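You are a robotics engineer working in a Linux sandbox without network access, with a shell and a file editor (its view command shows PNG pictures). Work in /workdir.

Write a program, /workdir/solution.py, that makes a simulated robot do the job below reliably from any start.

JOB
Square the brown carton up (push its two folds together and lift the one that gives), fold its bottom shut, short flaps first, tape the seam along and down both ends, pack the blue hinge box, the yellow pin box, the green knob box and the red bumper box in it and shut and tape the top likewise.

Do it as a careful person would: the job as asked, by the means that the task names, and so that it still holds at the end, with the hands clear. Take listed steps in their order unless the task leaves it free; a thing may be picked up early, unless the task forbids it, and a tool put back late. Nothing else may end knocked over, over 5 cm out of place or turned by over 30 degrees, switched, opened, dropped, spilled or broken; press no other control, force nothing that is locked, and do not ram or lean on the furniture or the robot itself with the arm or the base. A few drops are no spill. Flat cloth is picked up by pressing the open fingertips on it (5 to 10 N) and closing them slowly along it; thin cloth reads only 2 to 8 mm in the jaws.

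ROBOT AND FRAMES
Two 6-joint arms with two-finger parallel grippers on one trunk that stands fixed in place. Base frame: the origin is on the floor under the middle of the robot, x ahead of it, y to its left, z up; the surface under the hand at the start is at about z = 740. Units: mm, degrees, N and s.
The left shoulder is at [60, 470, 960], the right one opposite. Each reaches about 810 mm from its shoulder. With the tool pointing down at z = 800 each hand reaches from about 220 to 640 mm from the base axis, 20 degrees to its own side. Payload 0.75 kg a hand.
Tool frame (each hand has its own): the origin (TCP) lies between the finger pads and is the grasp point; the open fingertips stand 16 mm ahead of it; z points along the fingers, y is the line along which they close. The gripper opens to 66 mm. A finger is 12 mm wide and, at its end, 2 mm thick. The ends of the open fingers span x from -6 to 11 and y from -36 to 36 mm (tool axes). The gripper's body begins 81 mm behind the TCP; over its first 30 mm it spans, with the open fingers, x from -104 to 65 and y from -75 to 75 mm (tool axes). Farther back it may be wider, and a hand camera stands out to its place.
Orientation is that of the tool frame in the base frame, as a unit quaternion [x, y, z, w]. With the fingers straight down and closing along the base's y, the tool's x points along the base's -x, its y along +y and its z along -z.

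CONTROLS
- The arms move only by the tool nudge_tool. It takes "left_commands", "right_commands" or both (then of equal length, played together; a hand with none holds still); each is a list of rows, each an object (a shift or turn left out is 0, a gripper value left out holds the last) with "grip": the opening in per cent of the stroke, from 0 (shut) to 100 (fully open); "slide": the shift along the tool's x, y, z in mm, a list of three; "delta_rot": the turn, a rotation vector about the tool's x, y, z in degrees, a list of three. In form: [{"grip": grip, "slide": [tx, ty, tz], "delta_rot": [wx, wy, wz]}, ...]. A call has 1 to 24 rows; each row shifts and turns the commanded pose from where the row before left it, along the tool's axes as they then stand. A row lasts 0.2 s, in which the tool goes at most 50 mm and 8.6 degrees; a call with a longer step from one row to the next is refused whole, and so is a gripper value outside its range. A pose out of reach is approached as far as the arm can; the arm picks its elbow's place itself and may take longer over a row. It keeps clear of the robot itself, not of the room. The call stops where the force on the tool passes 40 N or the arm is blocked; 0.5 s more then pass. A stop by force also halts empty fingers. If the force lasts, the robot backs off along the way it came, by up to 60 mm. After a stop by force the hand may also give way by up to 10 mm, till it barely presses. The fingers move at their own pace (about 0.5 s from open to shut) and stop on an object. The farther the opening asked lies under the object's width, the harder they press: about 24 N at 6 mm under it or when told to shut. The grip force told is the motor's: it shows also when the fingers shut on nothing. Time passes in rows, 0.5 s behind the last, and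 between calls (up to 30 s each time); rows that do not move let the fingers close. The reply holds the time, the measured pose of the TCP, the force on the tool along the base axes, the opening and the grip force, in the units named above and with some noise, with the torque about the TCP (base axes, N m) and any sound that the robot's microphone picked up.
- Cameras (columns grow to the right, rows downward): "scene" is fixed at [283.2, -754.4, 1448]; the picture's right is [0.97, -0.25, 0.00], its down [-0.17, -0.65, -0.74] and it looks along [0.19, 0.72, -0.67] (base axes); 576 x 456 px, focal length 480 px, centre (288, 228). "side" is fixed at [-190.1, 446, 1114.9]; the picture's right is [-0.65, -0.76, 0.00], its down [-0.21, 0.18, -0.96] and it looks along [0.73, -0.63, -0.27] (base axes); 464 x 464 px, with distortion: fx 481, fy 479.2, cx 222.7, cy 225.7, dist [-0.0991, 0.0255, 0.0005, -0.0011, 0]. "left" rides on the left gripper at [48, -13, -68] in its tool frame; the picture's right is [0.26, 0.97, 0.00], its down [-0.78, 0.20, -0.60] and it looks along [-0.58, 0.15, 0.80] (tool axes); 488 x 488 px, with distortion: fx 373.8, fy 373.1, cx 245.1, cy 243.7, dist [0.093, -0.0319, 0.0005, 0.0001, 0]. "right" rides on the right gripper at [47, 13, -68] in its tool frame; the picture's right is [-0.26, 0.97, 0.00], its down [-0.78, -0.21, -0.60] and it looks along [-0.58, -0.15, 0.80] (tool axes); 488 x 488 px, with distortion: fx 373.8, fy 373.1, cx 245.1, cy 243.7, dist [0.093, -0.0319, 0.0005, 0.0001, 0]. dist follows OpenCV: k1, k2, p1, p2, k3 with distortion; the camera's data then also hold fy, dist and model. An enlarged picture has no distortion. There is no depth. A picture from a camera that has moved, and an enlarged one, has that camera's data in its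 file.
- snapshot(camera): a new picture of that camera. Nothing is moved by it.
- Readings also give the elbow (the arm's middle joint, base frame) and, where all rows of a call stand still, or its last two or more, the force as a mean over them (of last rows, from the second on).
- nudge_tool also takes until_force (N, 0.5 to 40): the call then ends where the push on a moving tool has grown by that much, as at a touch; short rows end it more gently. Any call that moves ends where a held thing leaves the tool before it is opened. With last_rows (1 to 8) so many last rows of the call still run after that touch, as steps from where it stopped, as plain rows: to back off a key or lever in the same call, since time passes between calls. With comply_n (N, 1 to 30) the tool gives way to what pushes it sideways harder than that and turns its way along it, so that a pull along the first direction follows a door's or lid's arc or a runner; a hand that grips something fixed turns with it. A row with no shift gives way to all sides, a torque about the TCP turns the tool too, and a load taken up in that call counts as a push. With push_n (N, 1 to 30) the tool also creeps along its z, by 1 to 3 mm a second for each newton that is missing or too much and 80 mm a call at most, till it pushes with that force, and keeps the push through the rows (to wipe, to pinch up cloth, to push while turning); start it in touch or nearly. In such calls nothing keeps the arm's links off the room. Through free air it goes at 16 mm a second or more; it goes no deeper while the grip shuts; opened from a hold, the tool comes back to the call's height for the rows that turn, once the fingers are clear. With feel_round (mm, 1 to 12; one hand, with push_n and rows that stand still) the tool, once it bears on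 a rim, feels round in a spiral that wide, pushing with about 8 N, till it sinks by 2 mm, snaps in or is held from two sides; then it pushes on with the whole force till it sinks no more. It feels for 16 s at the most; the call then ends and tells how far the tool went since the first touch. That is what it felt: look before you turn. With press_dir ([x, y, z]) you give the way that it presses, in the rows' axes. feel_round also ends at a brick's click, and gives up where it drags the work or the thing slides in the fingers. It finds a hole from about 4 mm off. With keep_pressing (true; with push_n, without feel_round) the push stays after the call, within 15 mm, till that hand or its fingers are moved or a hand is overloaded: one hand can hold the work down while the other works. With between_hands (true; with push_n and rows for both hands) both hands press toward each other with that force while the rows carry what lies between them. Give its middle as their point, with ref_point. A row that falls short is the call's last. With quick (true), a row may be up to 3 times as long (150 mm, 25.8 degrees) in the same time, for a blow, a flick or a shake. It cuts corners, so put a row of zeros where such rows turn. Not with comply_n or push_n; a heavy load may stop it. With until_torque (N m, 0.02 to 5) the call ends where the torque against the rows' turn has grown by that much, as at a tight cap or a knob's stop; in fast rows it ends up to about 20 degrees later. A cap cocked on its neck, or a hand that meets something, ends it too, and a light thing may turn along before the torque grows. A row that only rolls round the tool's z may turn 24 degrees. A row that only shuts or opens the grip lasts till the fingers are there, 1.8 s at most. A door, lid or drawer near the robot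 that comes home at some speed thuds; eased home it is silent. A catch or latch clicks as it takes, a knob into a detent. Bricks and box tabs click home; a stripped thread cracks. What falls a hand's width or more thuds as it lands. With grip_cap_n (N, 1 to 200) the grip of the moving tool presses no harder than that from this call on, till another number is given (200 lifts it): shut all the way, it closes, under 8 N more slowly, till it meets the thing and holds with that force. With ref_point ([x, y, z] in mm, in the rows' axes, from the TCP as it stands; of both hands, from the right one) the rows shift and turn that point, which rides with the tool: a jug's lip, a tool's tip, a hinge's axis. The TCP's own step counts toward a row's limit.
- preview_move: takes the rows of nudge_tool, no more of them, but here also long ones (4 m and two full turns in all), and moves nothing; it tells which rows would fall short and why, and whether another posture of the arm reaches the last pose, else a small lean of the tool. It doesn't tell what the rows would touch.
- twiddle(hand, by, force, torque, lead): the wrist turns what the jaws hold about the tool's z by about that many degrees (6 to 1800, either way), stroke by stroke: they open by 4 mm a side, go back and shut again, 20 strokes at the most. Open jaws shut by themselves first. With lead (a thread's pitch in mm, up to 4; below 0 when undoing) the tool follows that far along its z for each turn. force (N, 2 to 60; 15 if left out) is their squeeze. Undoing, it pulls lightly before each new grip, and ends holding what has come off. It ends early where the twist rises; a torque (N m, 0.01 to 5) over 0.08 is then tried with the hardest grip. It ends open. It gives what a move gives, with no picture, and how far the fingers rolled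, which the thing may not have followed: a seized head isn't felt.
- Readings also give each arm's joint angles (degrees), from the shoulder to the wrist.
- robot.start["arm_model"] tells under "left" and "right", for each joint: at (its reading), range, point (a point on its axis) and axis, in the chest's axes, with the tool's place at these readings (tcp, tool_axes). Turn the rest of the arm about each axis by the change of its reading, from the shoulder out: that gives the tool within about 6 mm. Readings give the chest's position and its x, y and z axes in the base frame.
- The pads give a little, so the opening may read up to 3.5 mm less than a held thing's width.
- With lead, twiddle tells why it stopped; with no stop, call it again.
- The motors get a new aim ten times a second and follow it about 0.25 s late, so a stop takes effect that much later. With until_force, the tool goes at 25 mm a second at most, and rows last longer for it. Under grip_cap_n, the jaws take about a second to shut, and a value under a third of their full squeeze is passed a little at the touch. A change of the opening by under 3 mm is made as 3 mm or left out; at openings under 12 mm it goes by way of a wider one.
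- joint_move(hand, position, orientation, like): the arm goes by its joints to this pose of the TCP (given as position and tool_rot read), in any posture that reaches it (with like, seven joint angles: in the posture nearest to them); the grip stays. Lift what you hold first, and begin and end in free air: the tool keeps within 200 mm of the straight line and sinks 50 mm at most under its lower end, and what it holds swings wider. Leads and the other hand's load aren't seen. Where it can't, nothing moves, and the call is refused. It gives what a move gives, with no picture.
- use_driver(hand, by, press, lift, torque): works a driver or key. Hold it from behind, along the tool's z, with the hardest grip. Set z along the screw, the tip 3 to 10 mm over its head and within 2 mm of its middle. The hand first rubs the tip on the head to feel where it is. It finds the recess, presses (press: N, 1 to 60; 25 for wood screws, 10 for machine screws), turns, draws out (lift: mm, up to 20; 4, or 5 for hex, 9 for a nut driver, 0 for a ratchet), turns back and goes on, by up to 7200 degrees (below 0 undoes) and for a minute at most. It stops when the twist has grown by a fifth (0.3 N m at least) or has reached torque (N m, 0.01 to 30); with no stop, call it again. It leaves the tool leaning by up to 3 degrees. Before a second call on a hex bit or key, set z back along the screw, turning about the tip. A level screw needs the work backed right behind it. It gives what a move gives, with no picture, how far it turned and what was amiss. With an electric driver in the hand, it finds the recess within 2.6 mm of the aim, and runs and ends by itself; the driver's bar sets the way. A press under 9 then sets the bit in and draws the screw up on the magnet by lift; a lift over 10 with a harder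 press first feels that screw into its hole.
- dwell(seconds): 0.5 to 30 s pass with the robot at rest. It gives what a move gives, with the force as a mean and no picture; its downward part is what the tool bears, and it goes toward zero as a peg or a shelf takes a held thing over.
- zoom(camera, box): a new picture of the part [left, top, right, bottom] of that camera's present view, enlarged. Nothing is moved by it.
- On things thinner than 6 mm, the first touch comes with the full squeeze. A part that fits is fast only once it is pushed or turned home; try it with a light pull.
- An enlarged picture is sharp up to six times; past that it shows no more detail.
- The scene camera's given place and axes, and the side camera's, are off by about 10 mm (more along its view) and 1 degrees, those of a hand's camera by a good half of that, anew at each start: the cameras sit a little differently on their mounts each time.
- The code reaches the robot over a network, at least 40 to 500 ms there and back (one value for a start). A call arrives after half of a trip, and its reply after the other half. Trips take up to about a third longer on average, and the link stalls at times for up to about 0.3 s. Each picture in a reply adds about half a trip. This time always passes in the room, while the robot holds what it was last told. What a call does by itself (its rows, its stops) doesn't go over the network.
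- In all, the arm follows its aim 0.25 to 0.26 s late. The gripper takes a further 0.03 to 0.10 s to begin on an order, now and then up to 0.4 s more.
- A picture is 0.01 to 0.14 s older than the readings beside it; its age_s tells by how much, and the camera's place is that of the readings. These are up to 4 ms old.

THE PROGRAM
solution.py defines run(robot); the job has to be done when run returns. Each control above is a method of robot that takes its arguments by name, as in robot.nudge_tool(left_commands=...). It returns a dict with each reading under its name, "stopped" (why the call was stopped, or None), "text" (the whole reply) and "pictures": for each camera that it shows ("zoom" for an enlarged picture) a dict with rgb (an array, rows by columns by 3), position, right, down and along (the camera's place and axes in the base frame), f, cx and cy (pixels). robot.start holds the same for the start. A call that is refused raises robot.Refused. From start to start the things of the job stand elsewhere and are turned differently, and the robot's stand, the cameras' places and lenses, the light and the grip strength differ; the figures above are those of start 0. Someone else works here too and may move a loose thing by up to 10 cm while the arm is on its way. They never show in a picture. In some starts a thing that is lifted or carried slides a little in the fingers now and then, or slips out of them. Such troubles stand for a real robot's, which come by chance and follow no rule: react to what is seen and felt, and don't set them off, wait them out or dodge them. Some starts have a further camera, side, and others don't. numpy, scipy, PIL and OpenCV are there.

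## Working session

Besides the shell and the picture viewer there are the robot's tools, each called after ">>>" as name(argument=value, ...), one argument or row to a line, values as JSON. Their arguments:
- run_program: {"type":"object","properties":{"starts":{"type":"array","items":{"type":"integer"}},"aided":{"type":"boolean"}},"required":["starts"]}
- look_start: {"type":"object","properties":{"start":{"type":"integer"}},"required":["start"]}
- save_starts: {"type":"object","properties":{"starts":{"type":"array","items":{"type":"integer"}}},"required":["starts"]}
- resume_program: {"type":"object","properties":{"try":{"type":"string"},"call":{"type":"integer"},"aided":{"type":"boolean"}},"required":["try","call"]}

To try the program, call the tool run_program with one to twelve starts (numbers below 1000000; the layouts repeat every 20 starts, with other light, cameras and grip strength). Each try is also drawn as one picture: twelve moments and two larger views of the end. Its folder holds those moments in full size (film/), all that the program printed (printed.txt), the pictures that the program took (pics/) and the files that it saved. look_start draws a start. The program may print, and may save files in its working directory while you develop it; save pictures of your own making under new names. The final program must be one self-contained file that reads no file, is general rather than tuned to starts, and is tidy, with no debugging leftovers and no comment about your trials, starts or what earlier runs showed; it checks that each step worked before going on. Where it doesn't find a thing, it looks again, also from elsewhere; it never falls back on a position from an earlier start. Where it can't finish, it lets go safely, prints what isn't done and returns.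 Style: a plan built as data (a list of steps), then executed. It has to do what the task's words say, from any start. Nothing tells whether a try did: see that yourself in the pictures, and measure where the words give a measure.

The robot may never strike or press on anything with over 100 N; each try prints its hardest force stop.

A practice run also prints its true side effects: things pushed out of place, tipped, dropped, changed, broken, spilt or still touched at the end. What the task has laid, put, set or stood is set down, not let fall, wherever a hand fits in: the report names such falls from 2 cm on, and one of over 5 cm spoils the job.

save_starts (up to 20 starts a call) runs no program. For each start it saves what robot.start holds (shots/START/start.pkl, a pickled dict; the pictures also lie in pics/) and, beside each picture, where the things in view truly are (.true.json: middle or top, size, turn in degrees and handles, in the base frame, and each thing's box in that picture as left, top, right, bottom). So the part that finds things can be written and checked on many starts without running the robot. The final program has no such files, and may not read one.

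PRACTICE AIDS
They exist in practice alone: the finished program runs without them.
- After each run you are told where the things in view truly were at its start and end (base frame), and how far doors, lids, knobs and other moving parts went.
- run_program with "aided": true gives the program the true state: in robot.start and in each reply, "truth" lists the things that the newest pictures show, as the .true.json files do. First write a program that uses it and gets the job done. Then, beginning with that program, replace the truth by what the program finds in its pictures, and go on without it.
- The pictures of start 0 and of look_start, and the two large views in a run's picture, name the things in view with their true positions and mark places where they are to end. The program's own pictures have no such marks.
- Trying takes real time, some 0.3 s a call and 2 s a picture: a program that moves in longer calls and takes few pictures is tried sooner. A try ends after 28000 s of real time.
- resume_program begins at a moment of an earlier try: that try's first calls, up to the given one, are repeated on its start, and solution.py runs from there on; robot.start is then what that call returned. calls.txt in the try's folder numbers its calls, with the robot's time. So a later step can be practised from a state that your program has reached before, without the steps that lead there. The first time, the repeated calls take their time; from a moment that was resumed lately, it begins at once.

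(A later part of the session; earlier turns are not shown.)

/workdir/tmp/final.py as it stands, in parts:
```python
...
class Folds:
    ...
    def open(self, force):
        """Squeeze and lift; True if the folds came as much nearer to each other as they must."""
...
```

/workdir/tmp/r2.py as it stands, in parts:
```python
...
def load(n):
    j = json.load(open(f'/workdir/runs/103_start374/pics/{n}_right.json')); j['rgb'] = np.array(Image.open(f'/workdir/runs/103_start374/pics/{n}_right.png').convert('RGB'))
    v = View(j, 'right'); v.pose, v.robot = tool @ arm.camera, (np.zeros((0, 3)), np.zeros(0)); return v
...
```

View /workdir/tmp/a.png

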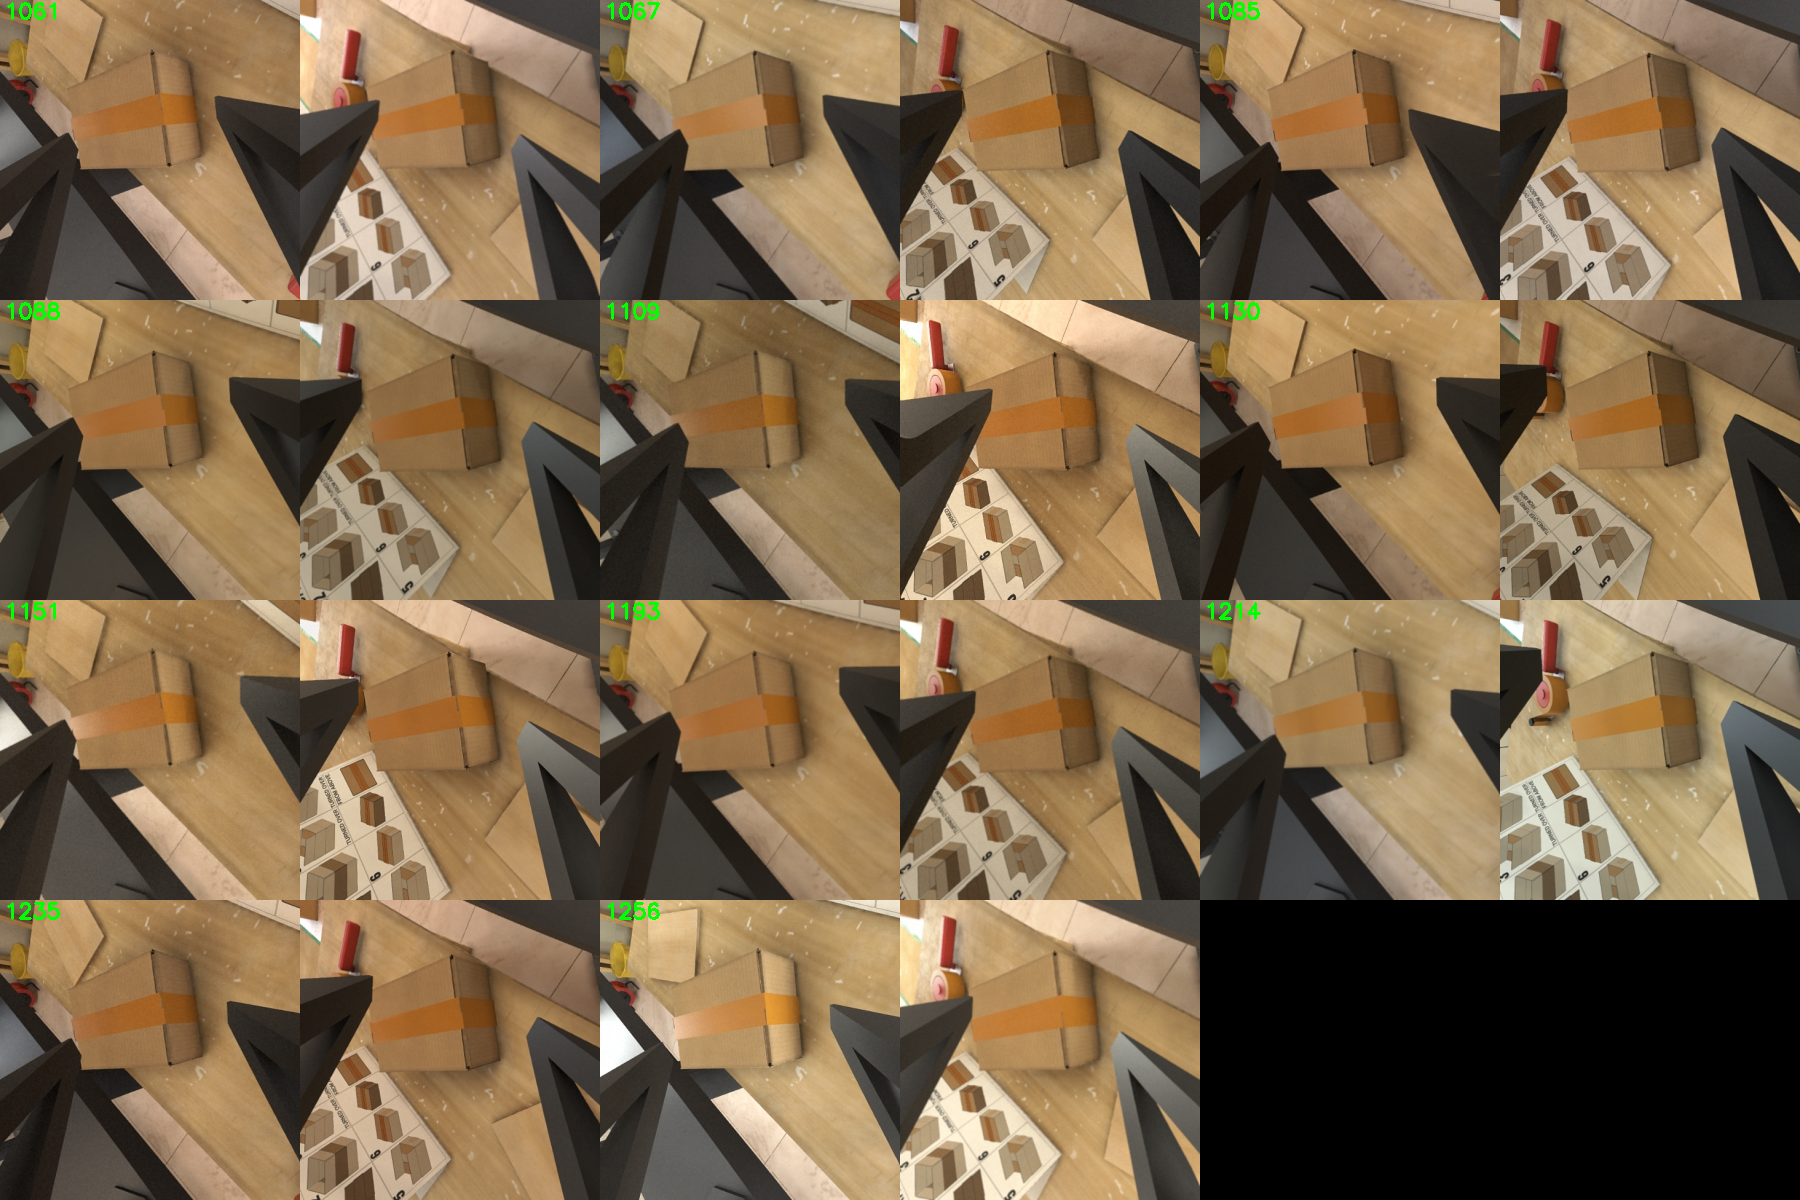

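```bash
cd /workdir && cat runs/118_start1172/printed.txt; sed -n '225,265p' runs/118_start1172/calls.txt | cut -c1-250; ls runs/118_start1172/ runs/118_start1172/film
```

```text
Could not tape the bottom's seam: the tape does not take on the seam.
Could not take the tape gun: the right hand cannot reach [ 664. -466.  853.].
Could not take the tape gun: the right hand cannot reach [ 660. -460.  853.].
Could not take the tape gun: the right hand cannot reach [ 653. -453.  852.].
Could not take the tape gun: the right hand cannot reach [ 675. -446.  853.].
Could not take the tape gun: the right hand cannot reach [ 669. -441.  853.].
Not done: hold the bottom shut; take the tape gun; tape the bottom's first end; tape the bottom's seam; tape the bottom's last end; put the tape gun back; check the bottom's tape; see that the tape gun lies where it did; lay the carton on its side; stand it on its bottom; bring the carton into place; look at the boxes; pack the blue hinge box; pack the yellow pin box; pack the green knob box; pack the red bumper box; look at the packed carton; fold the top's short flaps; bring the carton into place; hold the top's short flaps flat; fold the top's far flap; fold the top's near flap; hold the top shut; take the tape gun; tape the top's first end; tape the top's seam; tape the top's last end; put the tape gun back; check the top's tape; see that the tape gun lies where it did
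225 458.9 s snapshot
226 463.5 s nudge_tool
227 468.0 s nudge_tool
228 468.9 s nudge_tool
229 469.1 s snapshot
230 474.6 s nudge_tool
231 475.5 s nudge_tool
232 476.4 s nudge_tool
233 477.3 s nudge_tool
234 478.4 s nudge_tool
235 479.9 s nudge_tool
236 481.0 s nudge_tool
237 481.2 s snapshot
238 484.8 s nudge_tool
239 485.0 s snapshot
240 491.1 s nudge_tool
241 492.8 s nudge_tool
242 493.0 s snapshot
243 498.6 s nudge_tool
244 499.7 s nudge_tool
245 499.9 s snapshot
246 500.8 s snapshot
247 501.7 s snapshot
248 503.2 s nudge_tool
249 505.4 s nudge_tool
250 509.4 s nudge_tool
251 510.6 s dwell
252 510.8 s snapshot
253 514.5 s nudge_tool
254 515.8 s dwell
255 516.0 s snapshot
256 518.1 s nudge_tool
257 519.3 s dwell
258 519.5 s snapshot
259 523.7 s nudge_tool
260 524.9 s dwell
261 525.0 s snapshot
262 531.0 s nudge_tool
263 532.2 s dwell
264 532.4 s snapshot
265 536.5 s nudge_tool
runs/118_start1172/:
calls.txt
film
film.png
pics
printed.txt
solution.py

runs/118_start1172/film:
00_0s.png
01_28s.png
02_62s.png
03_93s.png
04_129s.png
05_161s.png
06_242s.png
07_302s.png
08_376s.png
09_475s.png
10_660s.png
11_742s.png
```

```bash
cd /workdir && grep -n "def fit_hold" -A48 src/*.py | cut -d- -f3- | cut -c1-170; grep -n "def see_roller" -A28 src/*.py | cut -d- -f3- | cut -c1-170; cat dev/off.py | head -60
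```

```text
src/40_see.py:211:def fit_hold(job, view):
    """How the gun lies in the fingers, or None if it is not seen there; its springy twist is not kept."""
    tool = Pose(R=Gun.GRASP.R)
    view.pose, view.robot = tool @ job.rig.arms["right"].camera, (np.zeros((0, 3)), np.zeros(0))
    picture, was = Picture(view), Handle(tool @ job.hold @ Pose(Gun.GRASP.p))
    random, best = np.random.default_rng(0), was
    push = job.rig.push["right"] @ job.rig.pose("right").R
    strained = abs(np.cross(job.hold(Gun.ROLLER), push) @ job.hold.R[:, 2]) > 300

    def merit(handle):   # it seldom pivots far, and twists only under a push across the roller
        roll, pivot, twist = turn_of(was.pose.R.T @ handle.pose.R)
        return picture.quality(handle) - 0.001 * abs(pivot) - 0.03 * (np.hypot(roll, twist) > 3.5 and not strained)

    for width in (0.2, 0.5, 1, 1, 1.4):
        starts = [was.moved(width * random.normal(size=6) * (7, 0, 3, 0, 9, 0) + (0, 0, 0, -roll * twist, 0, twist))
                  for twist in np.linspace(-14, 14, 9) for roll in (0, 0.8)]
        best = max([best] + [picture.fit(start, (24, 10, 4)) for start in starts], key=merit)
        best = picture.fit(best, (6, 3))
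        if merit(best) > 0.225:
            break
    if picture.quality(best) < Handle.plain:
        return None
    roll, pivot, twist = turn_of(best.pose.R)
    if np.hypot(roll, twist) < 6:
        job.hold = tool.inv() @ Pose(best.pose.p * (1, 0, 1), ry(pivot)) @ Pose(-Gun.GRASP.p)
    return tool.inv() @ best.pose @ Pose(-Gun.GRASP.p)


def see_roller(job):
    """Look at the gun in the hand; returns where its roller is, from the middle of the carton's shut end."""
    gun = fit_hold(job, job.rig.look("right"))
    if gun is None:
        raise Failed("the tape gun has slipped")
    return (job.carton.pose.inv() @ job.rig.pose("right") @ gun)(Gun.ROLLER) - Carton.LID * Z
src/40_see.py:239:def see_roller(job):
    """Look at the gun in the hand; returns where its roller is, from the middle of the carton's shut end."""
    gun = fit_hold(job, job.rig.look("right"))
    if gun is None:
        raise Failed("the tape gun has slipped")
    return (job.carton.pose.inv() @ job.rig.pose("right") @ gun)(Gun.ROLLER) - Carton.LID * Z
import glob,sys,os
for f in sorted(glob.glob('/workdir/src/*.py'))+['/workdir/dev/aid.py']: exec(compile(open(f).read(),f,'exec'))
RESUME=None; LAST=99; PICTURES=True; TRUTH=('things','carton','gun','box','hold')
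from PIL import Image
def ortho(v,z,x0,x1,y0,y1,res=1.0,grid=50,F=None):
    xs=np.arange(x1,x0,-res); ys=np.arange(y1,y0,-res)
    P=np.stack([*np.meshgrid(xs,ys,indexing='ij'),np.full((len(xs),len(ys)),z)],-1)
    u=v.pixels(P if F is None else F(P)).astype(np.float32); im=cv2.remap(v.rgb,u[...,0],u[...,1],cv2.INTER_CUBIC)
    if grid:
        for x in range(-(-x0//grid)*grid,x1,grid):
            r=int((x1-x)/res); im[min(r,len(xs)-1),::3]=(0,255,255); cv2.putText(im,str(x),(0,r),0,.35,(255,255,255))
        for y in range(-(-y0//grid)*grid,y1,grid):
            c=int((y1-y)/res); im[::3,min(c,len(ys)-1)]=(0,255,255); cv2.putText(im,str(y),(c,10),0,.35,(255,255,255))
    return im
def show(ims,cols=None,name='a',scale=1,labels=None):
    ims=[cv2.resize(i,None,fx=scale,fy=scale,interpolation=cv2.INTER_AREA if scale<1 else cv2.INTER_CUBIC) for i in ims]
    for i,l in zip(ims,labels or []): cv2.putText(i,str(l),(2,12),0,.42,(255,255,0))
    cols=cols or len(ims); h=max(i.shape[0] for i in ims); w=max(i.shape[1] for i in ims)
    M=np.zeros((h*(-(-len(ims)//cols)),w*cols,3),np.uint8)
    for k,i in enumerate(ims): M[k//cols*h:k//cols*h+i.shape[0],k%cols*w:k%cols*w+i.shape[1]]=i
    Image.fromarray(M).save(f'/workdir/tmp/{name}.png')
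```

```bash
cd /workdir && grep -n "class Gun" -A62 src/30_things.py | cut -c1-170; cat src/90_plan.py
```

```text
160:class Gun(Thing):
161-    """The tape gun; in its frame x runs along the handle to the head and z is up as it lies."""
162-    HEIGHT = 29.0
163-    ROLLER, ROLLER_RADIUS = vec(141.5, -48.5, 0), 12.0
164-    HUB = vec(37.5, 12, 22)   # the middle of the roll's upper face
165-    name, tint, breadth = "tape gun", "red", 22.0
166-    WEIGHT, BALANCE = 3.5, vec(30, 0, 0)
167-    BALLS = np.array([(36, 13.5, 0, 62), (143.5, -46.5, 0, 30), (95, -25, 0, 40),
168-                      (-100, -15, 0, 25), (-140, -15, 0, 25)])
169-    GRASP = Pose((-42, -15, 0), axes(vec(1, 0, -1), x=Z))   # the tool's pose on the handle
170-    NOSE, BUTT = vec(153, 0, -HEIGHT), vec(-110, -15, -3)   # what it is tilted up on, and hung from
171-
172-    def __init__(self, pose):
173-        super().__init__(pose, cuboid((-153, -27, -29), (-18, -2, 15)), cuboid((-18, -63, -29), (155, 68, 29)))
174-
175-    def rest(self):
176-        self.pose = placed(*self.pose.p[:2], TABLE + self.HEIGHT, self.pose.yaw)
177-
178-    def covers(self, point):
179-        return any((np.abs(pose.inv()(point)) < half + 10)[:2].all() for pose, half in self.solids())
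180-
181-    def body(self):
182-        middle, half = cuboid((-151, -25.5, -14), (-22.5, -4.5, 13))
183-        return [(self.pose @ middle, half)]
184-
185-    def lines(self):
186-        head = [ring(self.HUB, 37, 12), ring(self.HUB, 53.7, 16), ring(self.ROLLER + 23 * Z, 12, 6)]
187-        return np.vstack([super().lines(), self.pose(np.vstack(head))])
188-
189-    def spots(self):
190-        return self.pose([*ring(self.HUB, 24, 4)[:, 0], *[(x, -15, 5) for x in (-135, -100, -70, -40)]])
191-
192-
193-class LooseGun(Thing):
194-    """The tape gun in any attitude, as it may lie after a fall."""
195-    name, tint, breadth, leeway, plain = Gun.name, Gun.tint, 27.0, 9.0, 0.1
196-    HANDLE = cuboid((-151, -25.5, -18.5), (-22.5, -4.5, 12.5))
197-    PLATE = np.c_[[(-36, -39), (102, -50), (145, -58), (151, -49), (72, 17), (-36, 17)], np.full(6, -28)]
198-    LINES = np.vstack([edges([HANDLE]), np.stack([PLATE, np.roll(PLATE, 1, 0)], 1),
199-                       *[ring(Gun.HUB - z * Z, *size) for z in (1, 48) for size in ((37, 10), (53.7, 14))],
200-                       ring(Gun.ROLLER + 23 * Z, 12, 4), [[(90, 26, 21), (122, -36, 21)]]])
201-    BODY = [HANDLE, cuboid((-34, -38, -29), (72, 15, -27.5)), cuboid((72, -46, -29), (108, -15, -27.5)),
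202-            *[(Pose(Gun.HUB - 24.5 * Z, rz(angle)), vec(49, 20, 22.5)) for angle in (0, 45, 90, 135)]]
203-    RED = np.array(list(product((-146, -116, -86, -56), (-22, -8), (-13, 7))))      # points in the handle,
204-    BESIDE = np.array(list(product((-146, -116, -86), (-35, 5), (-27, 21))))        # beside it
205-    TAPE = np.vstack([*[ring(Gun.HUB - z * Z, 47, 8)[:, 0] for z in (6, 42)],       # and in the tape
206-                      *[np.linspace((97, 10, z), (138, -50, z), 4) for z in (12, -16)]])
207-    fallen = True   # till its attitude is known
208-
209-    def __init__(self, pose):
210-        super().__init__(pose, *Gun(pose).parts)
211-
212-    def body(self):
213-        return [(self.pose @ middle, half) for middle, half in self.BODY]
214-
215-    def lines(self):
216-        return self.pose(self.LINES)
217-
218-    def spots(self):
219-        return self.pose([(x, -15, -3) for x in range(-140, -39, 20)])
220-
221-    def spread(self):
222-        return vec(6, 6, 6, 3, 3, 3) if self.fallen else super().spread()


# ---------------------------------------------------------------- the plan

class Job:
    """What the steps know and hand on."""

    def __init__(self, robot):
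        self.rig = Rig(robot)
        self.carton = Carton(placed(0, 0, TABLE + 6.5, 90, -90), Carton.FLAT)
        self.gun = Gun(Pose((TABLE + Gun.HEIGHT) * Z))
        self.gun_home = None      # where the gun lay
        self.hold = None          # the gun's pose in the right tool's frame, while it is held
        self.wedged = False       # the right hand, between the short flaps
        self.flaps_held = False   # by the left hand, till the tape holds them
        self.boxes = {name: Box(name, *facts) for name, *facts in BOXES}
        self.rig.blocks.update(FURNITURE)


def get_ready(job):
    rig = job.rig
    for hand in HANDS:
        rig.jump(hand, rig.PARKED[hand])
    views = survey(rig)
    pairs = match_views(views)
    fit_joint_zeros(rig, views, pairs)
    spots = matched_spots(views, pairs)
    lift = (TABLE - table_height(spots)) * Z
    rig.shift(lift)
    note(job, f"lift {lift[2]:.1f}")
    rig.blocks["board"] = standing_board(spots + lift)
    things = [job.carton, job.gun, *job.boxes.values()]
    find(job, things)
    rig.blocks.update({thing.name: thing for thing in things})


def look_at_carton(job):
    see(job, job.carton)


def shut_and_tape(end, place):
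    return [[("bring the carton into place", drag, place),
             (f"hold the {end}'s short flaps flat", wedge_short_flaps),
             (f"fold the {end}'s far flap", fold_far_flap),
             (f"fold the {end}'s near flap", fold_near_flap)],
            [(f"hold the {end} shut", hold_flaps),
             ("take the tape gun", take_gun),
             (f"tape the {end}'s first end", tape_first_end),
             (f"tape the {end}'s seam", tape_seam),
             (f"tape the {end}'s last end", tape_last_end),
             ("put the tape gun back", put_gun_back),
             (f"check the {end}'s tape", check_tape)],
            [("see that the tape gun lies where it did", check_gun)]]


FLAT_PLACE = placed(381, -245, TABLE + 6.5, 90, -90)
PACKING_PLACE = placed(398, -203, TABLE + Carton.LID, 130)
ATTEMPTS = 6

# Stages of steps (what, function, arguments); when a step fails, its stage is begun again.
PLAN = [
    [("set the arms and find the things", get_ready)],
    [("square the carton up", square_up, FLAT_PLACE)],
    [("stand it bottom up", stand_up, placed(385, -170, TABLE + Carton.RIM, 90))],
    [("fold the bottom's short flaps", fold_short_flaps)],
    *shut_and_tape("bottom", placed(385, -185, TABLE + Carton.RIM, 129)),
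    [("lay the carton on its side", tip_over, placed(440, -230, TABLE + Carton.FLANK, 105, -90))],
    [("stand it on its bottom", raise_up, placed(394, -203, TABLE + Carton.LID, 130))],
    [("bring the carton into place", drag, PACKING_PLACE), ("look at the boxes", look_at_boxes)],
    *[[(f"pack the {name}", pack_box, name)] for name, *_ in BOXES],
    [("look at the packed carton", look_at_carton), ("fold the top's short flaps", fold_short_flaps)],
    *shut_and_tape("top", PACKING_PLACE),
]


def let_go(job):
    """Put the gun back and draw the hands away; the left one stays if the flaps need it."""
    rig = job.rig
    with suppress(Failed):
        put_gun_back(job)
    free = [hand for hand, busy in (("left", job.flaps_held), ("right", job.hold)) if not (busy or rig.parked(hand))]
    with suppress(Failed):
        rig.move_both({hand: [rig.aimed(hand).pushing(0 * Z)] for hand in free or ["right"]}, step=3)
    for hand in free:
        with suppress(Failed):
            if hand == "right" and job.wedged:
                pull_wedge(job)
            rig.grip(hand, max(40, rig.width(hand)), grip_cap_n=200)
            rig.back_off(hand)
            rig.park(hand)
    if not job.flaps_held:
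        job.carton.spring_back()


def attempt(job, stage, again):
    """Go through a stage's steps; True if they all worked."""
    what = "look at the carton"
    try:
        if again and Carton.name in job.rig.blocks:
            look_at_carton(job)
        for what, step, *arguments in stage:
            step(job, *arguments)
    except Failed as why:
        print(f"Could not {what}: {why}.")
        let_go(job)
        return False
    return True


def run(robot):
    job = Job(robot)
    for number, stage in enumerate(PLAN):
        if not any(attempt(job, stage, again) for again in range(ATTEMPTS)):
            job.flaps_held = False
            let_go(job)
            print("Not done:", "; ".join(what for stage in PLAN[number:] for what, *_ in stage))
            return
    print("Done: the carton is packed and taped at both ends.")
```

```bash
cd /workdir && grep -n "^def \|^class " dev/aid.py dev/off.py; grep -n "class View" -A40 src/*.py | cut -d- -f3- | cut -c1-150 | head -60; ls runs/118_start1172/pics | sed -n '1,400p' | awk -F_ '$1>=235 && $1<=300' | tr '\n' ' '; cat runs/118_start1172/pics/288_right.json; ls tmp/*.py | tr '\n' ' '
```

```text
dev/aid.py:8:class Counting:
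dev/aid.py:24:def say(s, loud=False):
dev/aid.py:29:class _P(pickle.Pickler):
dev/aid.py:34:def dump(name, job, obj):
dev/aid.py:37:def undump(path, robot=None):
dev/aid.py:45:def short_names(truth): return {t['name'].replace('brown carton ', '').replace('brown ', ''): t for t in truth or []}
dev/aid.py:46:def things(job): return short_names(job.rig.robot.truth)
dev/aid.py:47:def true_carton(T, guess):
dev/aid.py:68:def level(P):
dev/aid.py:71:def true_hold(job, T, twisted=False):
dev/aid.py:78:def true_flat(t): return placed(*t['centre'][:2], t['foot_top_z'][0], t['yaw'])
dev/aid.py:79:def force(rig, h):
dev/aid.py:84:def ints(v): return str(np.round(v).astype(int).tolist())
dev/aid.py:85:def record(job, kind, view, **more):
dev/aid.py:87:def note(job, text, *cams):
dev/aid.py:106:def show_state(job):
dev/aid.py:111:def true_pose(job, thing):
dev/aid.py:117:def recognise(picture, thing, around=None, to_beat=0.):
dev/aid.py:130:def fit_hold(job, view):
dev/aid.py:135:def fit_joint_zeros(rig, views, pairs):
dev/aid.py:139:def standing_board(spots):
dev/aid.py:143:def glance(job, thing, hand):
dev/aid.py:153:def tape_shows(picture, carton, points):
dev/aid.py:157:class Enough(Exception): pass
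dev/aid.py:159:def let_go(job):
dev/aid.py:165:def run(robot):
dev/off.py:5:def ortho(v,z,x0,x1,y0,y1,res=1.0,grid=50,F=None):
dev/off.py:15:def show(ims,cols=None,name='a',scale=1,labels=None):
src/10_arm.py:140:class View:
    """A picture together with the pose and the lens of its camera."""

    def __init__(self, picture, camera):
        self.camera = camera
        self.rgb = picture["rgb"]
        self.given = self.pose = picture_pose(picture)
        self.focal = vec(picture["f"], picture.get("fy", picture["f"]))
        self.centre = vec(picture["cx"], picture["cy"])
        self.dist = np.array(picture.get("dist", np.zeros(5)), float)
        self.joints = None   # as read, of the camera's arm
        self.robot = None    # centres and radii of balls that fill what shows of the robot

    def pixels(self, points, pose=None):
        """Where points show; those behind or far beside the camera land far outside."""
        local = (pose or self.pose).inv()(points)
        xy = local[..., :2] / np.maximum(local[..., 2:], 1e-3)
        r2 = np.minimum((xy ** 2).sum(-1, keepdims=True), 1.5)
        xy = xy * (1 + self.dist[0] * r2 + self.dist[1] * r2 ** 2)
        return np.clip(xy * self.focal + self.centre - 0.5, -1e4, 1e4)

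    def local_rays(self, pixels):
        xy = seen = (np.asarray(pixels, float) + 0.5 - self.centre) / self.focal
        for _ in range(6):
            r2 = (xy ** 2).sum(-1, keepdims=True)
            xy = seen / (1 + self.dist[0] * r2 + self.dist[1] * r2 ** 2)
        return unit(np.concatenate([xy, np.ones_like(xy[..., :1])], -1))

    def inside(self, pixels, border=3):
        size = vec(*self.rgb.shape[1::-1])
        return ((pixels >= border) & (pixels <= size - 1 - border)).all(-1)


class Rig:
    """Moves the two arms in true (calibrated) coordinates and takes their pictures.

    The joints are soft, so each command is aimed off by what friction, sag and
    the wanted force will take away.
    """
    STROKE = 66.0
    sounds = ""
235_right.json 235_right.png 238_right.json 238_right.png 248_right.json 248_right.png 252_right.json 252_right.png 255_right.json 255_right.png 259_right.json 259_right.png 264_right.json 264_right.png 268_right.json 268_right.png 277_right.json 277_right.png 279_right.json 279_right.png 282_right.json 282_right.png 286_right.json 286_right.png 287_right.json 287_right.png 288_right.json 288_right.png 293_right.json 293_right.png 296_right.json 296_right.png 299_right.json 299_right.png {"position": [424.3, -634.4, 933.7], "right": [-0.9235, 0.3112, 0.2244], "down": [0.203, -0.0998, 0.9741], "along": [0.3255, 0.9451, 0.029], "f": 373.8, "cx": 245.1, "cy": 243.7, "fy": 373.1, "dist": [0.093, -0.0319, 0.0005, 0.0001, 0], "model": "radial", "age_s": 0.031}tmp/a.py tmp/c1.py tmp/c2.py tmp/c3.py tmp/c4.py tmp/c5.py tmp/cal1.py tmp/cal2.py tmp/e.py tmp/e1.py tmp/e2.py tmp/e3.py tmp/e4.py tmp/e5.py tmp/e6.py tmp/final.py tmp/final_test.py tmp/g.py tmp/g1.py tmp/h.py tmp/h1.py tmp/h2.py tmp/h3.py tmp/h4.py tmp/hj.py tmp/hj2.py tmp/hj3.py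 tmp/hj4.py tmp/hj5.py tmp/l1.py tmp/old_calib.py tmp/p1.py tmp/p18.py tmp/p2.py tmp/p3.py tmp/p4.py tmp/p5.py tmp/p6.py tmp/q.py tmp/q1.py tmp/q2.py tmp/q3.py tmp/r.py tmp/r1.py tmp/r2.py tmp/r3.py tmp/r4.py tmp/r5.py tmp/r6.py tmp/s1.py tmp/s2.py tmp/s3.py tmp/s4.py tmp/s5.py tmp/s6.py tmp/s7.py tmp/t.py tmp/t1.py tmp/t2.py tmp/t3.py tmp/t4.py tmp/t5.py tmp/t6.py tmp/t7.py tmp/t8.py tmp/t9.py tmp/w.py tmp/w1.py tmp/x.py 
```

```bash
cd /workdir && cat src/10_arm.py | sed -n '150,520p'
```

```text
        self.joints = None   # as read, of the camera's arm
        self.robot = None    # centres and radii of balls that fill what shows of the robot

    def pixels(self, points, pose=None):
        """Where points show; those behind or far beside the camera land far outside."""
        local = (pose or self.pose).inv()(points)
        xy = local[..., :2] / np.maximum(local[..., 2:], 1e-3)
        r2 = np.minimum((xy ** 2).sum(-1, keepdims=True), 1.5)
        xy = xy * (1 + self.dist[0] * r2 + self.dist[1] * r2 ** 2)
        return np.clip(xy * self.focal + self.centre - 0.5, -1e4, 1e4)

    def local_rays(self, pixels):
        xy = seen = (np.asarray(pixels, float) + 0.5 - self.centre) / self.focal
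        for _ in range(6):
            r2 = (xy ** 2).sum(-1, keepdims=True)
            xy = seen / (1 + self.dist[0] * r2 + self.dist[1] * r2 ** 2)
        return unit(np.concatenate([xy, np.ones_like(xy[..., :1])], -1))

    def inside(self, pixels, border=3):
        size = vec(*self.rgb.shape[1::-1])
        return ((pixels >= border) & (pixels <= size - 1 - border)).all(-1)


class Rig:
    """Moves the two arms in true (calibrated) coordinates and takes their pictures.

    The joints are soft, so each command is aimed off by what friction, sag and
    the wanted force will take away.
    """
    STROKE = 66.0
    sounds = ""
    PARKED = {"left": vec(-15, -25, 115, 0, 85, -15), "right": vec(15, -25, 115, 0, 85, 15)}

    def __init__(self, robot):
        self.robot = robot
        self.reply = robot.start
        self.arms = {h: Arm(h, robot.start) for h in HANDS}
        self.sent, self.aim, self.push, self.trend, self.trim, self.load = {}, {}, {}, {}, {}, {}
        self.held = {hand: [] for hand in HANDS}   # balls in the tool frame
        self.point = {hand: np.zeros(3) for hand in HANDS}   # where in the tool frame forces act
        self.blocks = {}                           # the things to keep clear of, by name
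        self.adrift = set()                        # the hands whose command is only guessed
        for hand in HANDS:
            self.load[hand] = (0.0, np.zeros(3))
            self.take_over(hand)

    def take_over(self, hand):
        """Go on from the measured pose, since the robot has not followed all that was sent."""
        self.adrift.add(hand)
        self.sent[hand] = self.arms[hand].read_pose(self.reply)
        self.aim[hand] = self.arms[hand].read_joints(self.reply)
        self.push[hand], self.trend[hand], self.trim[hand] = np.zeros(3), np.zeros(6), np.zeros(6)

    def shift(self, by):
        """The arms have turned out to stand this far from where they were taken to."""
        for hand, arm in self.arms.items():
            arm.shoulder, arm.offset, self.sent[hand] = arm.shoulder + by, arm.offset + by, self.sent[hand] + by

    def joints(self, hand):
        return self.arms[hand].read_joints(self.reply) + self.arms[hand].zero

    def pose(self, hand):
        return self.arms[hand].tool(self.joints(hand))

    def aimed(self, hand):
        return self.arms[hand].tool(self.aim[hand] + self.arms[hand].zero).pushing(self.push[hand])

    def width(self, hand):
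        return self.reply[hand + "_gripper_width"]

    def call(self, control, **arguments):
        try:
            self.reply = getattr(self.robot, control)(**arguments)
        except self.robot.Refused as why:
            raise Refused(why) from why
        self.sounds += str(self.reply.get("heard", ""))
        if self.reply["stopped"]:   # both arms go slack, also one that stood still
            for hand in HANDS:
                self.take_over(hand)

    def heard(self):
        """The sounds since this was last asked."""
        sounds, self.sounds = self.sounds, ""
        return sounds

    def wait(self, seconds=0.5):
        self.call("dwell", seconds=seconds)

    def grip(self, hand, width, **options):
        """Set the opening in mm; returns the opening that the fingers came to."""
        rows = [{"grip": float(np.clip(100 * width / self.STROKE, 0, 100))}]
        self.call("nudge_tool", **{hand + "_commands": rows}, **options)
        return self.width(hand)

    def command(self, hand, q, force):
        """The pose to send so that the arm comes to these true joint angles."""
        arm, (weight, middle) = self.arms[hand], self.load[hand]
        read = q - arm.zero
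        self.trend[hand] = np.clip(self.trend[hand] + (read - self.aim[hand]) / 0.2, -1, 1)
        self.aim[hand], self.push[hand] = read, force
        past = (arm.FRICTION * self.trend[hand] + self.trim[hand] + arm.sag(q)
                + arm.give(q, force, arm.tool(q)(self.point[hand])) + arm.give(q, weight * Z, arm.tool(q)(middle)))
        return arm.tool(np.clip(read + past, arm.LOW + 0.5, arm.HIGH - 0.5))

    def play(self, tracks):
        """Run equally long lists of (true joint angles, force)."""
        rows = {h: [] for h in tracks}
        for points in zip(*tracks.values()):
            goals = {h: self.command(h, *point) for h, point in zip(tracks, points)}
            count = max(1, int(np.ceil(max(np.divide(self.sent[h].gap(goals[h]), (48, 8.3)).max() for h in goals))))
            for hand, goal in goals.items():
                for left in range(count, 0, -1):
                    pose = self.sent[hand].toward(goal, 1 / left)
                    step, self.sent[hand] = self.sent[hand].inv() @ pose, pose
                    rows[hand].append({"slide": step.p.tolist(), "delta_rot": turn_of(step.R).tolist()})
        for first in range(0, len(rows[hand]), 24):
            self.call("nudge_tool", **{h + "_commands": r[first:first + 24] for h, r in rows.items()})
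            if self.reply["stopped"]:
                raise Stopped(self.reply["stopped"])
            if "out of reach" in self.reply["text"]:
                for hand in tracks:
                    self.take_over(hand)
                    self.anchor(hand)
                raise OutOfReach("the arm cannot follow its way")

    def tracks(self, paths, step=35.0, swing=7.0):
        """Joint angles and forces along straight lines through equally many poses for each hand."""
        here = {h: self.aimed(h) for h in paths}
        tracks = {h: [(self.aim[h] + self.arms[h].zero, None)] for h in paths}
        for goals in zip(*paths.values()):
            gaps = np.array([(*here[h].gap(goal), norm(goal.force - here[h].force)) for h, goal in zip(paths, goals)])
            done, stride = 0.0, 1 / max(1, np.ceil((gaps / (step, swing, step)).max()))
            while done < 0.9999:
                for share in np.minimum(1, done + stride / 2 ** np.arange(6)):
                    poses = {h: here[h].toward(goal, share) for h, goal in zip(paths, goals)}
                    joints = {h: self.arms[h].joints(poses[h], tracks[h][-1][0]) for h in paths}
                    for hand, q in joints.items():
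                        if self.arms[hand].margin(q) < 1.5:
                            raise Failed(f"the {hand} hand cannot reach {poses[hand].p.round()}")
                    if all(np.abs(q - tracks[h][-1][0]).max() < 11 for h, q in joints.items()):
                        break
                for hand in paths:
                    tracks[hand].append((joints[hand], poses[hand].force))
                done = share
            here = dict(zip(paths, goals))
        return {h: track[1:] for h, track in tracks.items()}

    def move_both(self, paths, step=35.0, swing=7.0):
        self.play(self.tracks(paths, step, swing))

    def move(self, hand, *poses, **pace):
        self.move_both({hand: poses}, **pace)

    def swing(self, goals, step=38.0):
        """Go to these true joint angles (a set for each hand), straight in joint space."""
        starts = {h: self.aim[h] + self.arms[h].zero for h in goals}
        count = 1
        for hand, goal in goals.items():
            self.trim[hand] = np.zeros(6)
            poses = [self.arms[hand].tool(q) for q in np.linspace(starts[hand], goal, 13)]
            gaps = np.array([a.gap(b) for a, b in zip(poses, poses[1:])])
            count = max(count, int(np.ceil(12 * (gaps / (step, step / 5)).max())))
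        self.play({h: [(q, np.zeros(3)) for q in np.linspace(starts[h], goal, count + 1)[1:]]
                   for h, goal in goals.items()})

    def solids(self, but=()):
        return [solid for name, thing in self.blocks.items() if name not in but for solid in thing.solids()]

    def balls(self, hand):
        centres, radii = self.arms[hand].balls(self.joints(hand), self.width(hand), self.held[hand])
        return centres[0], radii

    def clearance(self, hand, postures, but=()):
        """For each posture, how near the arm comes to a block or to the other arm."""
        centres, radii = self.arms[hand].balls(postures, self.width(hand), self.held[hand])
        theirs, sizes = self.balls(OTHER[hand])
        gaps = [(cdist(centres.reshape(-1, 3), theirs) - sizes).min(1).reshape(len(centres), -1)]
        for pose, half in self.solids(but):
            beyond = np.abs(pose.inv()(centres)) - half
            gaps.append(np.linalg.norm(np.maximum(beyond, 0), axis=-1) + np.minimum(beyond.max(-1), 0))
        return (np.min(gaps, 0) - radii).min(1)

    def route(self, hand, goal, room=30.0):
        """Postures to swing through so that the arm gets to the goal clear of everything."""
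        arm, weights = self.arms[hand], vec(7, 7, 5, 2.5, 3.5, 1.5)
        ends = np.array([self.aim[hand] + arm.zero, goal])
        near = self.clearance(hand, ends) - 2

        def length(*postures):
            return np.linalg.norm(np.diff(postures, axis=0) * weights, axis=1).sum()

        def free(a, b):
            postures = np.linspace(a, b, 2 + int(length(a, b) / 15))
            away = np.linalg.norm((postures[:, None] - ends) * weights, axis=-1)
            return (self.clearance(hand, postures) >= np.minimum(room, (near + 0.12 * away).min(1))).all()

        if free(*ends):
            return [goal]
        random, reached, routes = np.random.default_rng(0), ([], []), []
        for i in range(900):
            middle = ends[0] + random.uniform() * (ends[1] - ends[0])
            via = np.clip(middle + random.normal(size=6) * (50 + i / 3) / weights,
                          arm.LOW + arm.zero + 5, arm.HIGH + arm.zero - 5)
            linked = [free(end, via) for end in ends]
            if all(linked):
                routes.append([via, goal])
            elif any(linked):
                side = linked.index(True)
                reached[side].append(via)
                for other in sorted(reached[1 - side], key=lambda q: length(q, via))[:2]:
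                    if free(via, other):
                        routes.append([other, via, goal] if side else [via, other, goal])
            if len(routes) >= 12:
                break
        if not routes:
            raise Failed(f"the {hand} arm finds no free way")
        return min(routes, key=lambda vias: length(ends[0], *vias))

    def ease(self, hand, poses, but=(), spare=0.0):
        """The least of the degrees left to the joints on a way, and the millimetres of room where it starts."""
        return max(room if q is None else min(room, self.clearance(hand, q, but)[0] - spare)
                   for room, q in self.arms[hand].ways(poses))

    def travel(self, hand, *poses, step=38.0):
        """Go through free air to the first of these poses, in a posture that suits them all."""
        self.go(hand, self.arms[hand].posture(poses, self.joints(hand)), step)

    def go(self, hand, goal, step=38.0):
        for q in self.route(hand, goal):
            try:
                self.swing({hand: q}, step)
            except OutOfReach:   # rows cannot always lead the wrist through its straight posture
                self.jump(hand, q)
        shift, twist = self.pose(hand).gap(self.aimed(hand))
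        if shift > 18 or twist > 6 or np.abs(self.joints(hand) - goal).max() > 30:
            self.jump(hand, goal)
        elif hand in self.adrift or shift > 8 or twist > 2:
            with suppress(Refused):
                self.jump(hand, goal)

    def back_off(self, hand):
        """Draw the empty hand back, the way that leaves it the most room."""
        pose = self.aimed(hand)
        ways = [pose.back(60), pose + 60 * Z, pose.back(30) + 30 * Z]
        joints = [self.arms[hand].joints(way, self.joints(hand)) for way in ways]
        rooms = [self.clearance(hand, q)[0] if self.arms[hand].margin(q) > 3 else -np.inf for q in joints]
        with suppress(Failed):
            self.move(hand, ways[np.argmax(rooms)], step=12)

    def parked(self, hand):
        return norm(self.joints(hand) - self.PARKED[hand]) < 10

    def park(self, *hands):
        for hand in hands:
            self.go(hand, self.PARKED[hand])

    def jump(self, hand, q):
        """Let the robot find its own way to these true joint angles; the command is then known exactly."""
        arm = self.arms[hand]
        aim = np.clip(q - arm.zero + arm.sag(q), arm.LOW + 0.5, arm.HIGH - 0.5)
        pose = arm.tool(aim)
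        self.call("joint_move", hand=hand, position=(pose.p - arm.offset).tolist(),
                  orientation=Rotation.from_matrix(pose.R).as_quat().tolist(),
                  like=np.insert(aim * arm.mirror, 2, 0).tolist())
        self.take_over(hand)
        if not self.reply["stopped"]:
            self.sent[hand], self.aim[hand] = pose, q - arm.zero
            self.adrift.discard(hand)

    def anchor(self, hand):
        """If a hand's command is only guessed, set it to where the hand is."""
        if hand in self.adrift:
            with suppress(Refused):
                self.jump(hand, self.joints(hand))

    def settle(self, hands, within=1.0, tries=4):
        """In free air, aim off by what the joints still fall short."""
        for _ in range(tries):
            off = [h for h in hands if max(self.pose(h).gap(self.aimed(h))) > within]
            if not off:
                return
            for hand in off:
                miss = self.aim[hand] - self.arms[hand].read_joints(self.reply)
                self.trim[hand] = self.trim[hand] + 0.8 * miss
                self.trend[hand] = np.clip(self.trend[hand] + miss / 0.4, -1, 1)
            self.move_both({h: [self.aimed(h)] for h in off})

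    def look(self, hand):
        view = View(self.robot.snapshot(camera=hand)["pictures"][hand], hand)
        arm = self.arms[hand]
        view.joints = arm.read_joints(self.reply)
        view.robot = [np.concatenate([own[:8], other]) for own, other in zip(self.balls(hand), self.balls(OTHER[hand]))]
        view.pose = self.true_camera(view, arm.zero, arm.mount)
        return view

    def true_camera(self, view, zero, mount):
        arm = self.arms[view.camera]
        return arm.tool(view.joints + zero) @ mount @ arm.tool(view.joints).inv() @ (view.given + arm.offset)
```

```bash
cd /workdir && cat > tmp/q4.py <<'E'
import glob,os,json,numpy as np
d='runs/118_start1172'
p=sorted(glob.glob(d+'/pics/*.png'),key=lambda f:int(os.path.basename(f).split('_')[0]))
c=[l.split() for l in open(d+'/calls.txt') if 'snapshot' in l or 'zoom' in l]
p=[f for f in p if not os.path.basename(f).startswith('000')]
print(len(p),len(c))
for f,l in zip(p,c):
    n=int(os.path.basename(f).split('_')[0])
    if 230<=n<=305:
        j=json.load(open(f[:-3]+'json')); print(os.path.basename(f),l[:2],j['position'],j['along'])
E
python3 tmp/q4.py; sed -n 1,60p dev/aid.py | cut -c1-200; sed -n 126,134p dev/aid.py | cut -c1-220; grep -n "class Handle" -A30 src/*.py | cut -d- -f3- | cut -c1-150
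```

```text
70 70
235_right.png ['198', '410.8'] [460.4, -352.1, 1231.5] [-0.3757, 0.2854, -0.8817]
238_right.png ['201', '415.9'] [471.8, -387.5, 1113.0] [-0.1538, -0.5158, -0.8428]
248_right.png ['210', '427.9'] [424.2, -574.8, 901.8] [0.198, 0.1691, -0.9655]
252_right.png ['214', '432.8'] [424.7, -577.7, 859.1] [0.1981, 0.1657, -0.966]
255_right.png ['217', '443.2'] [434.9, -488.6, 974.3] [-0.0429, -0.8704, -0.4904]
259_right.png ['220', '452.0'] [456.1, -427.4, 1064.7] [0.8581, 0.4852, -0.1679]
264_right.png ['225', '458.9'] [413.7, -405.8, 1068.1] [0.8537, 0.5054, -0.1255]
268_right.png ['229', '469.1'] [357.7, -336.1, 1136.5] [0.8788, 0.475, -0.0457]
277_right.png ['237', '481.2'] [361.9, -337.5, 1084.3] [0.7785, 0.4865, 0.3966]
279_right.png ['239', '485.0'] [320.4, -288.5, 1086.3] [0.7741, 0.4933, 0.3967]
282_right.png ['242', '493.0'] [436.9, -427.7, 1114.4] [0.8654, 0.3863, 0.3192]
286_right.png ['245', '499.9'] [424.4, -634.6, 934.2] [0.3257, 0.945, 0.0287]
287_right.png ['246', '500.8'] [424.3, -634.5, 933.8] [0.3256, 0.9451, 0.0289]
288_right.png ['247', '501.7'] [424.3, -634.4, 933.7] [0.3255, 0.9451, 0.029]
293_right.png ['252', '510.8'] [463.6, -349.9, 1232.8] [-0.3718, 0.3958, -0.8397]
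296_right.png ['255', '516.0'] [428.7, -477.4, 1284.9] [-0.0024, -0.0104, -1.0]
299_right.png ['258', '519.5'] [256.5, -551.7, 1241.8] [0.4151, 0.1532, -0.8968]
302_right.png ['261', '525.0'] [190.4, -380.5, 1171.6] [0.6309, -0.4026, -0.6632]


# ---- development overlay
import os, pickle, time, sys, warnings
warnings.filterwarnings('ignore', 'Optimal')
np.set_printoptions(precision=1, suppress=True, linewidth=200)
DRY = 'dry' in globals()
class Counting:
    def __init__(s, robot, n=0):
        s._r = robot; s.n = n; s.start = robot.start; s.Refused = robot.Refused; s.truth = robot.start.get('truth'); s.peak = 0
    def __getattr__(s, name):
        f = getattr(s._r, name)
        def g(**kw):
            s.n += 1; r = f(**kw)
            if r.get('truth'): s.truth = r['truth']
            s.peak = max([s.peak] + [norm(r[h + '_wrist_force']) for h in HANDS if h + '_wrist_force' in r])
            if r.get('stopped'): say(f'   #{s.n} STOPPED: {r["stopped"]}', True)
            for k in r:
                if 'sound' in k or 'heard' in k: say(f'   #{s.n} {k} {r[k]}')
            odd = [l for l in r.get('text', '').splitlines() if not l.startswith(('clock', 'left_', 'right_', 'left joints', 'right joints', 'chest', 'heard', 'truth', 'stops so far')) and name in ('n
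            if odd and not r.get('stopped'): say(f'   #{s.n} text: {str(odd)[:300]}')
            return r
        return g
def say(s, loud=False):
    s = s.replace(', ', ',')
    if DRY: return
    with open('notes.txt', 'a') as f: f.write(s + '\n')
    if loud: print(s)
class _P(pickle.Pickler):
    def persistent_id(s, o):
        if isinstance(o, type) and globals().get(o.__name__) is o and o.__name__ != 'Rotation': return 'c:' + o.__name__
        if isinstance(o, Counting): return 'robot'
        if isinstance(o, np.ndarray) and o.dtype == np.uint8 and o.ndim == 3: return b'png' + cv2.imencode('.png', o)[1].tobytes()
def dump(name, job, obj):
    if DRY: return
    with open(name, 'wb') as f: pickle.dump(job.rig.robot.n, f); _P(f, 4).dump(obj)
def undump(path, robot=None):
    with open(path, 'rb') as f:
        n = pickle.load(f); c = Counting(robot, n) if robot else None
        class U(pickle.Unpickler):
            def persistent_load(s, i):
                if isinstance(i, bytes): return cv2.imdecode(np.frombuffer(i[3:], np.uint8), 1)
                return c if i == 'robot' else globals()[i[2:]]
        return U(f).load()
def short_names(truth): return {t['name'].replace('brown carton ', '').replace('brown ', ''): t for t in truth or []}
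def things(job): return short_names(job.rig.robot.truth)
def true_carton(T, guess):
    th = 90.
    for n in ('left wall', 'right wall'):
        if n in T: th = T[n]['now']
    if 'back wall' in T: th = 180 - T['back wall']['now']
    d = vec(-cos(th), sin(th), 0); n = vec(sin(th), cos(th), 0)
    W = {'front': -85 * d - Y * 1.75, 'back': 85 * d + Y * 1.75, 'left': 120 * X + 1.75 * n, 'right': -120 * X - 1.75 * n}
    A = []; B = []
    for k, w in W.items():
        t = T.get('carton' if k == 'front' else k + ' wall')
        if t: A.append(w); B.append(t['centre'])
        for e, s in (('top', 1), ('bottom', -1)):
            t = T.get(f'{k} {e} flap')
            if t: A.append(w + Z * s * (50.6 if k in ('front', 'back') else 47)); B.append(t['pivot'])
    if around is None: s += f' moved{ints((thing.pose.p - before.p)[:2])} {wrap(thing.pose.yaw - before.yaw):.0f}'
    if P: s += f' err{ints(thing.pose.p - P.p)} {wrap(thing.pose.yaw - P.yaw, 180):.1f}'
    if P and thing.name == 'carton': c = true_carton(things(job), thing); s += f' k{thing.skew:.0f}/{c.skew:.0f} u{ints(thing.upper)}/{ints(c.upper)}'
    say(s); return ok
def fit_hold(job, view):
    if DRY: return job.hold
    record(job, 'hold', view)
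    H = REAL['fit_hold'](job, view); g = job.hold.inv()
    note(job, f"hold{ints(g.p)} phi{atan2(-g.R[2, 2], g.R[0, 2]):.0f} " + (f"tw{np.degrees(np.arcsin(H.inv().R[0, 1])):.0f} roller{ints((job.carton.pose.inv() @ job.rig.pose('right') @ H)(Gun.ROLLER) - Carton.LID * Z)}" 
src/30_things.py:225:class Handle(Thing):
    """What the hand's camera sees of the gun that it holds; the frame has the gun's axes and lies at the grasp."""
    tint = "red"
    SIDES = [[(-99.6, -25.6, 6.5), (-27.3, -25.6, 6.5)], [(-27.3, -4.3, 8.5), (-99.6, -4.3, 8.5)]]
    END = [[(-24.1, -24.7, 8.1), (-20.9, -20.9, 9.9)], [(-21.3, -19, 9.9), (-21.3, -10.7, 9.9)],
           [(-21.2, -8.9, 10.3), (-24.3, -5.4, 9.6)]]   # short but telling, so it counts three times
    OUTLINE = np.vstack([ring(Gun.HUB, 37.5, 48)[20:31], ring(Gun.HUB - 2 * Z, 37.5, 48)[20:31],
                         ring(Gun.HUB - 1.9 * Z, 53.35, 48)[20:32],
                         ring(Gun.HUB - 49.3 * Z, 53.35, 48)[[21, 22, 23, 29, 30, 31]],
                         SIDES, END, END, END]) - Gun.GRASP.p

    def lines(self):
        return self.pose(self.OUTLINE)

    def spots(self):
        return self.pose([(x, 0, 10) for x in (-20, -10, 0, 10)])

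    def spread(self):
        return vec(4, 1, 3, 2, 2, 2)


class Box(Thing):
    """One of the boxes to pack; its frame lies in the middle of its underside, x along its length."""
    turns, plain, sure = range(0, 180, 10), 0.11, 0.15

    def __init__(self, name, size, seat):
        self.name, self.size, self.tint = name, vec(*size), name.split()[0]
        self.breadth = size[1]
        self.seat = seat   # its place on the carton's floor
        super().__init__(Pose(BOARD * Z), (Pose(size[2] / 2 * Z), self.size / 2))
```

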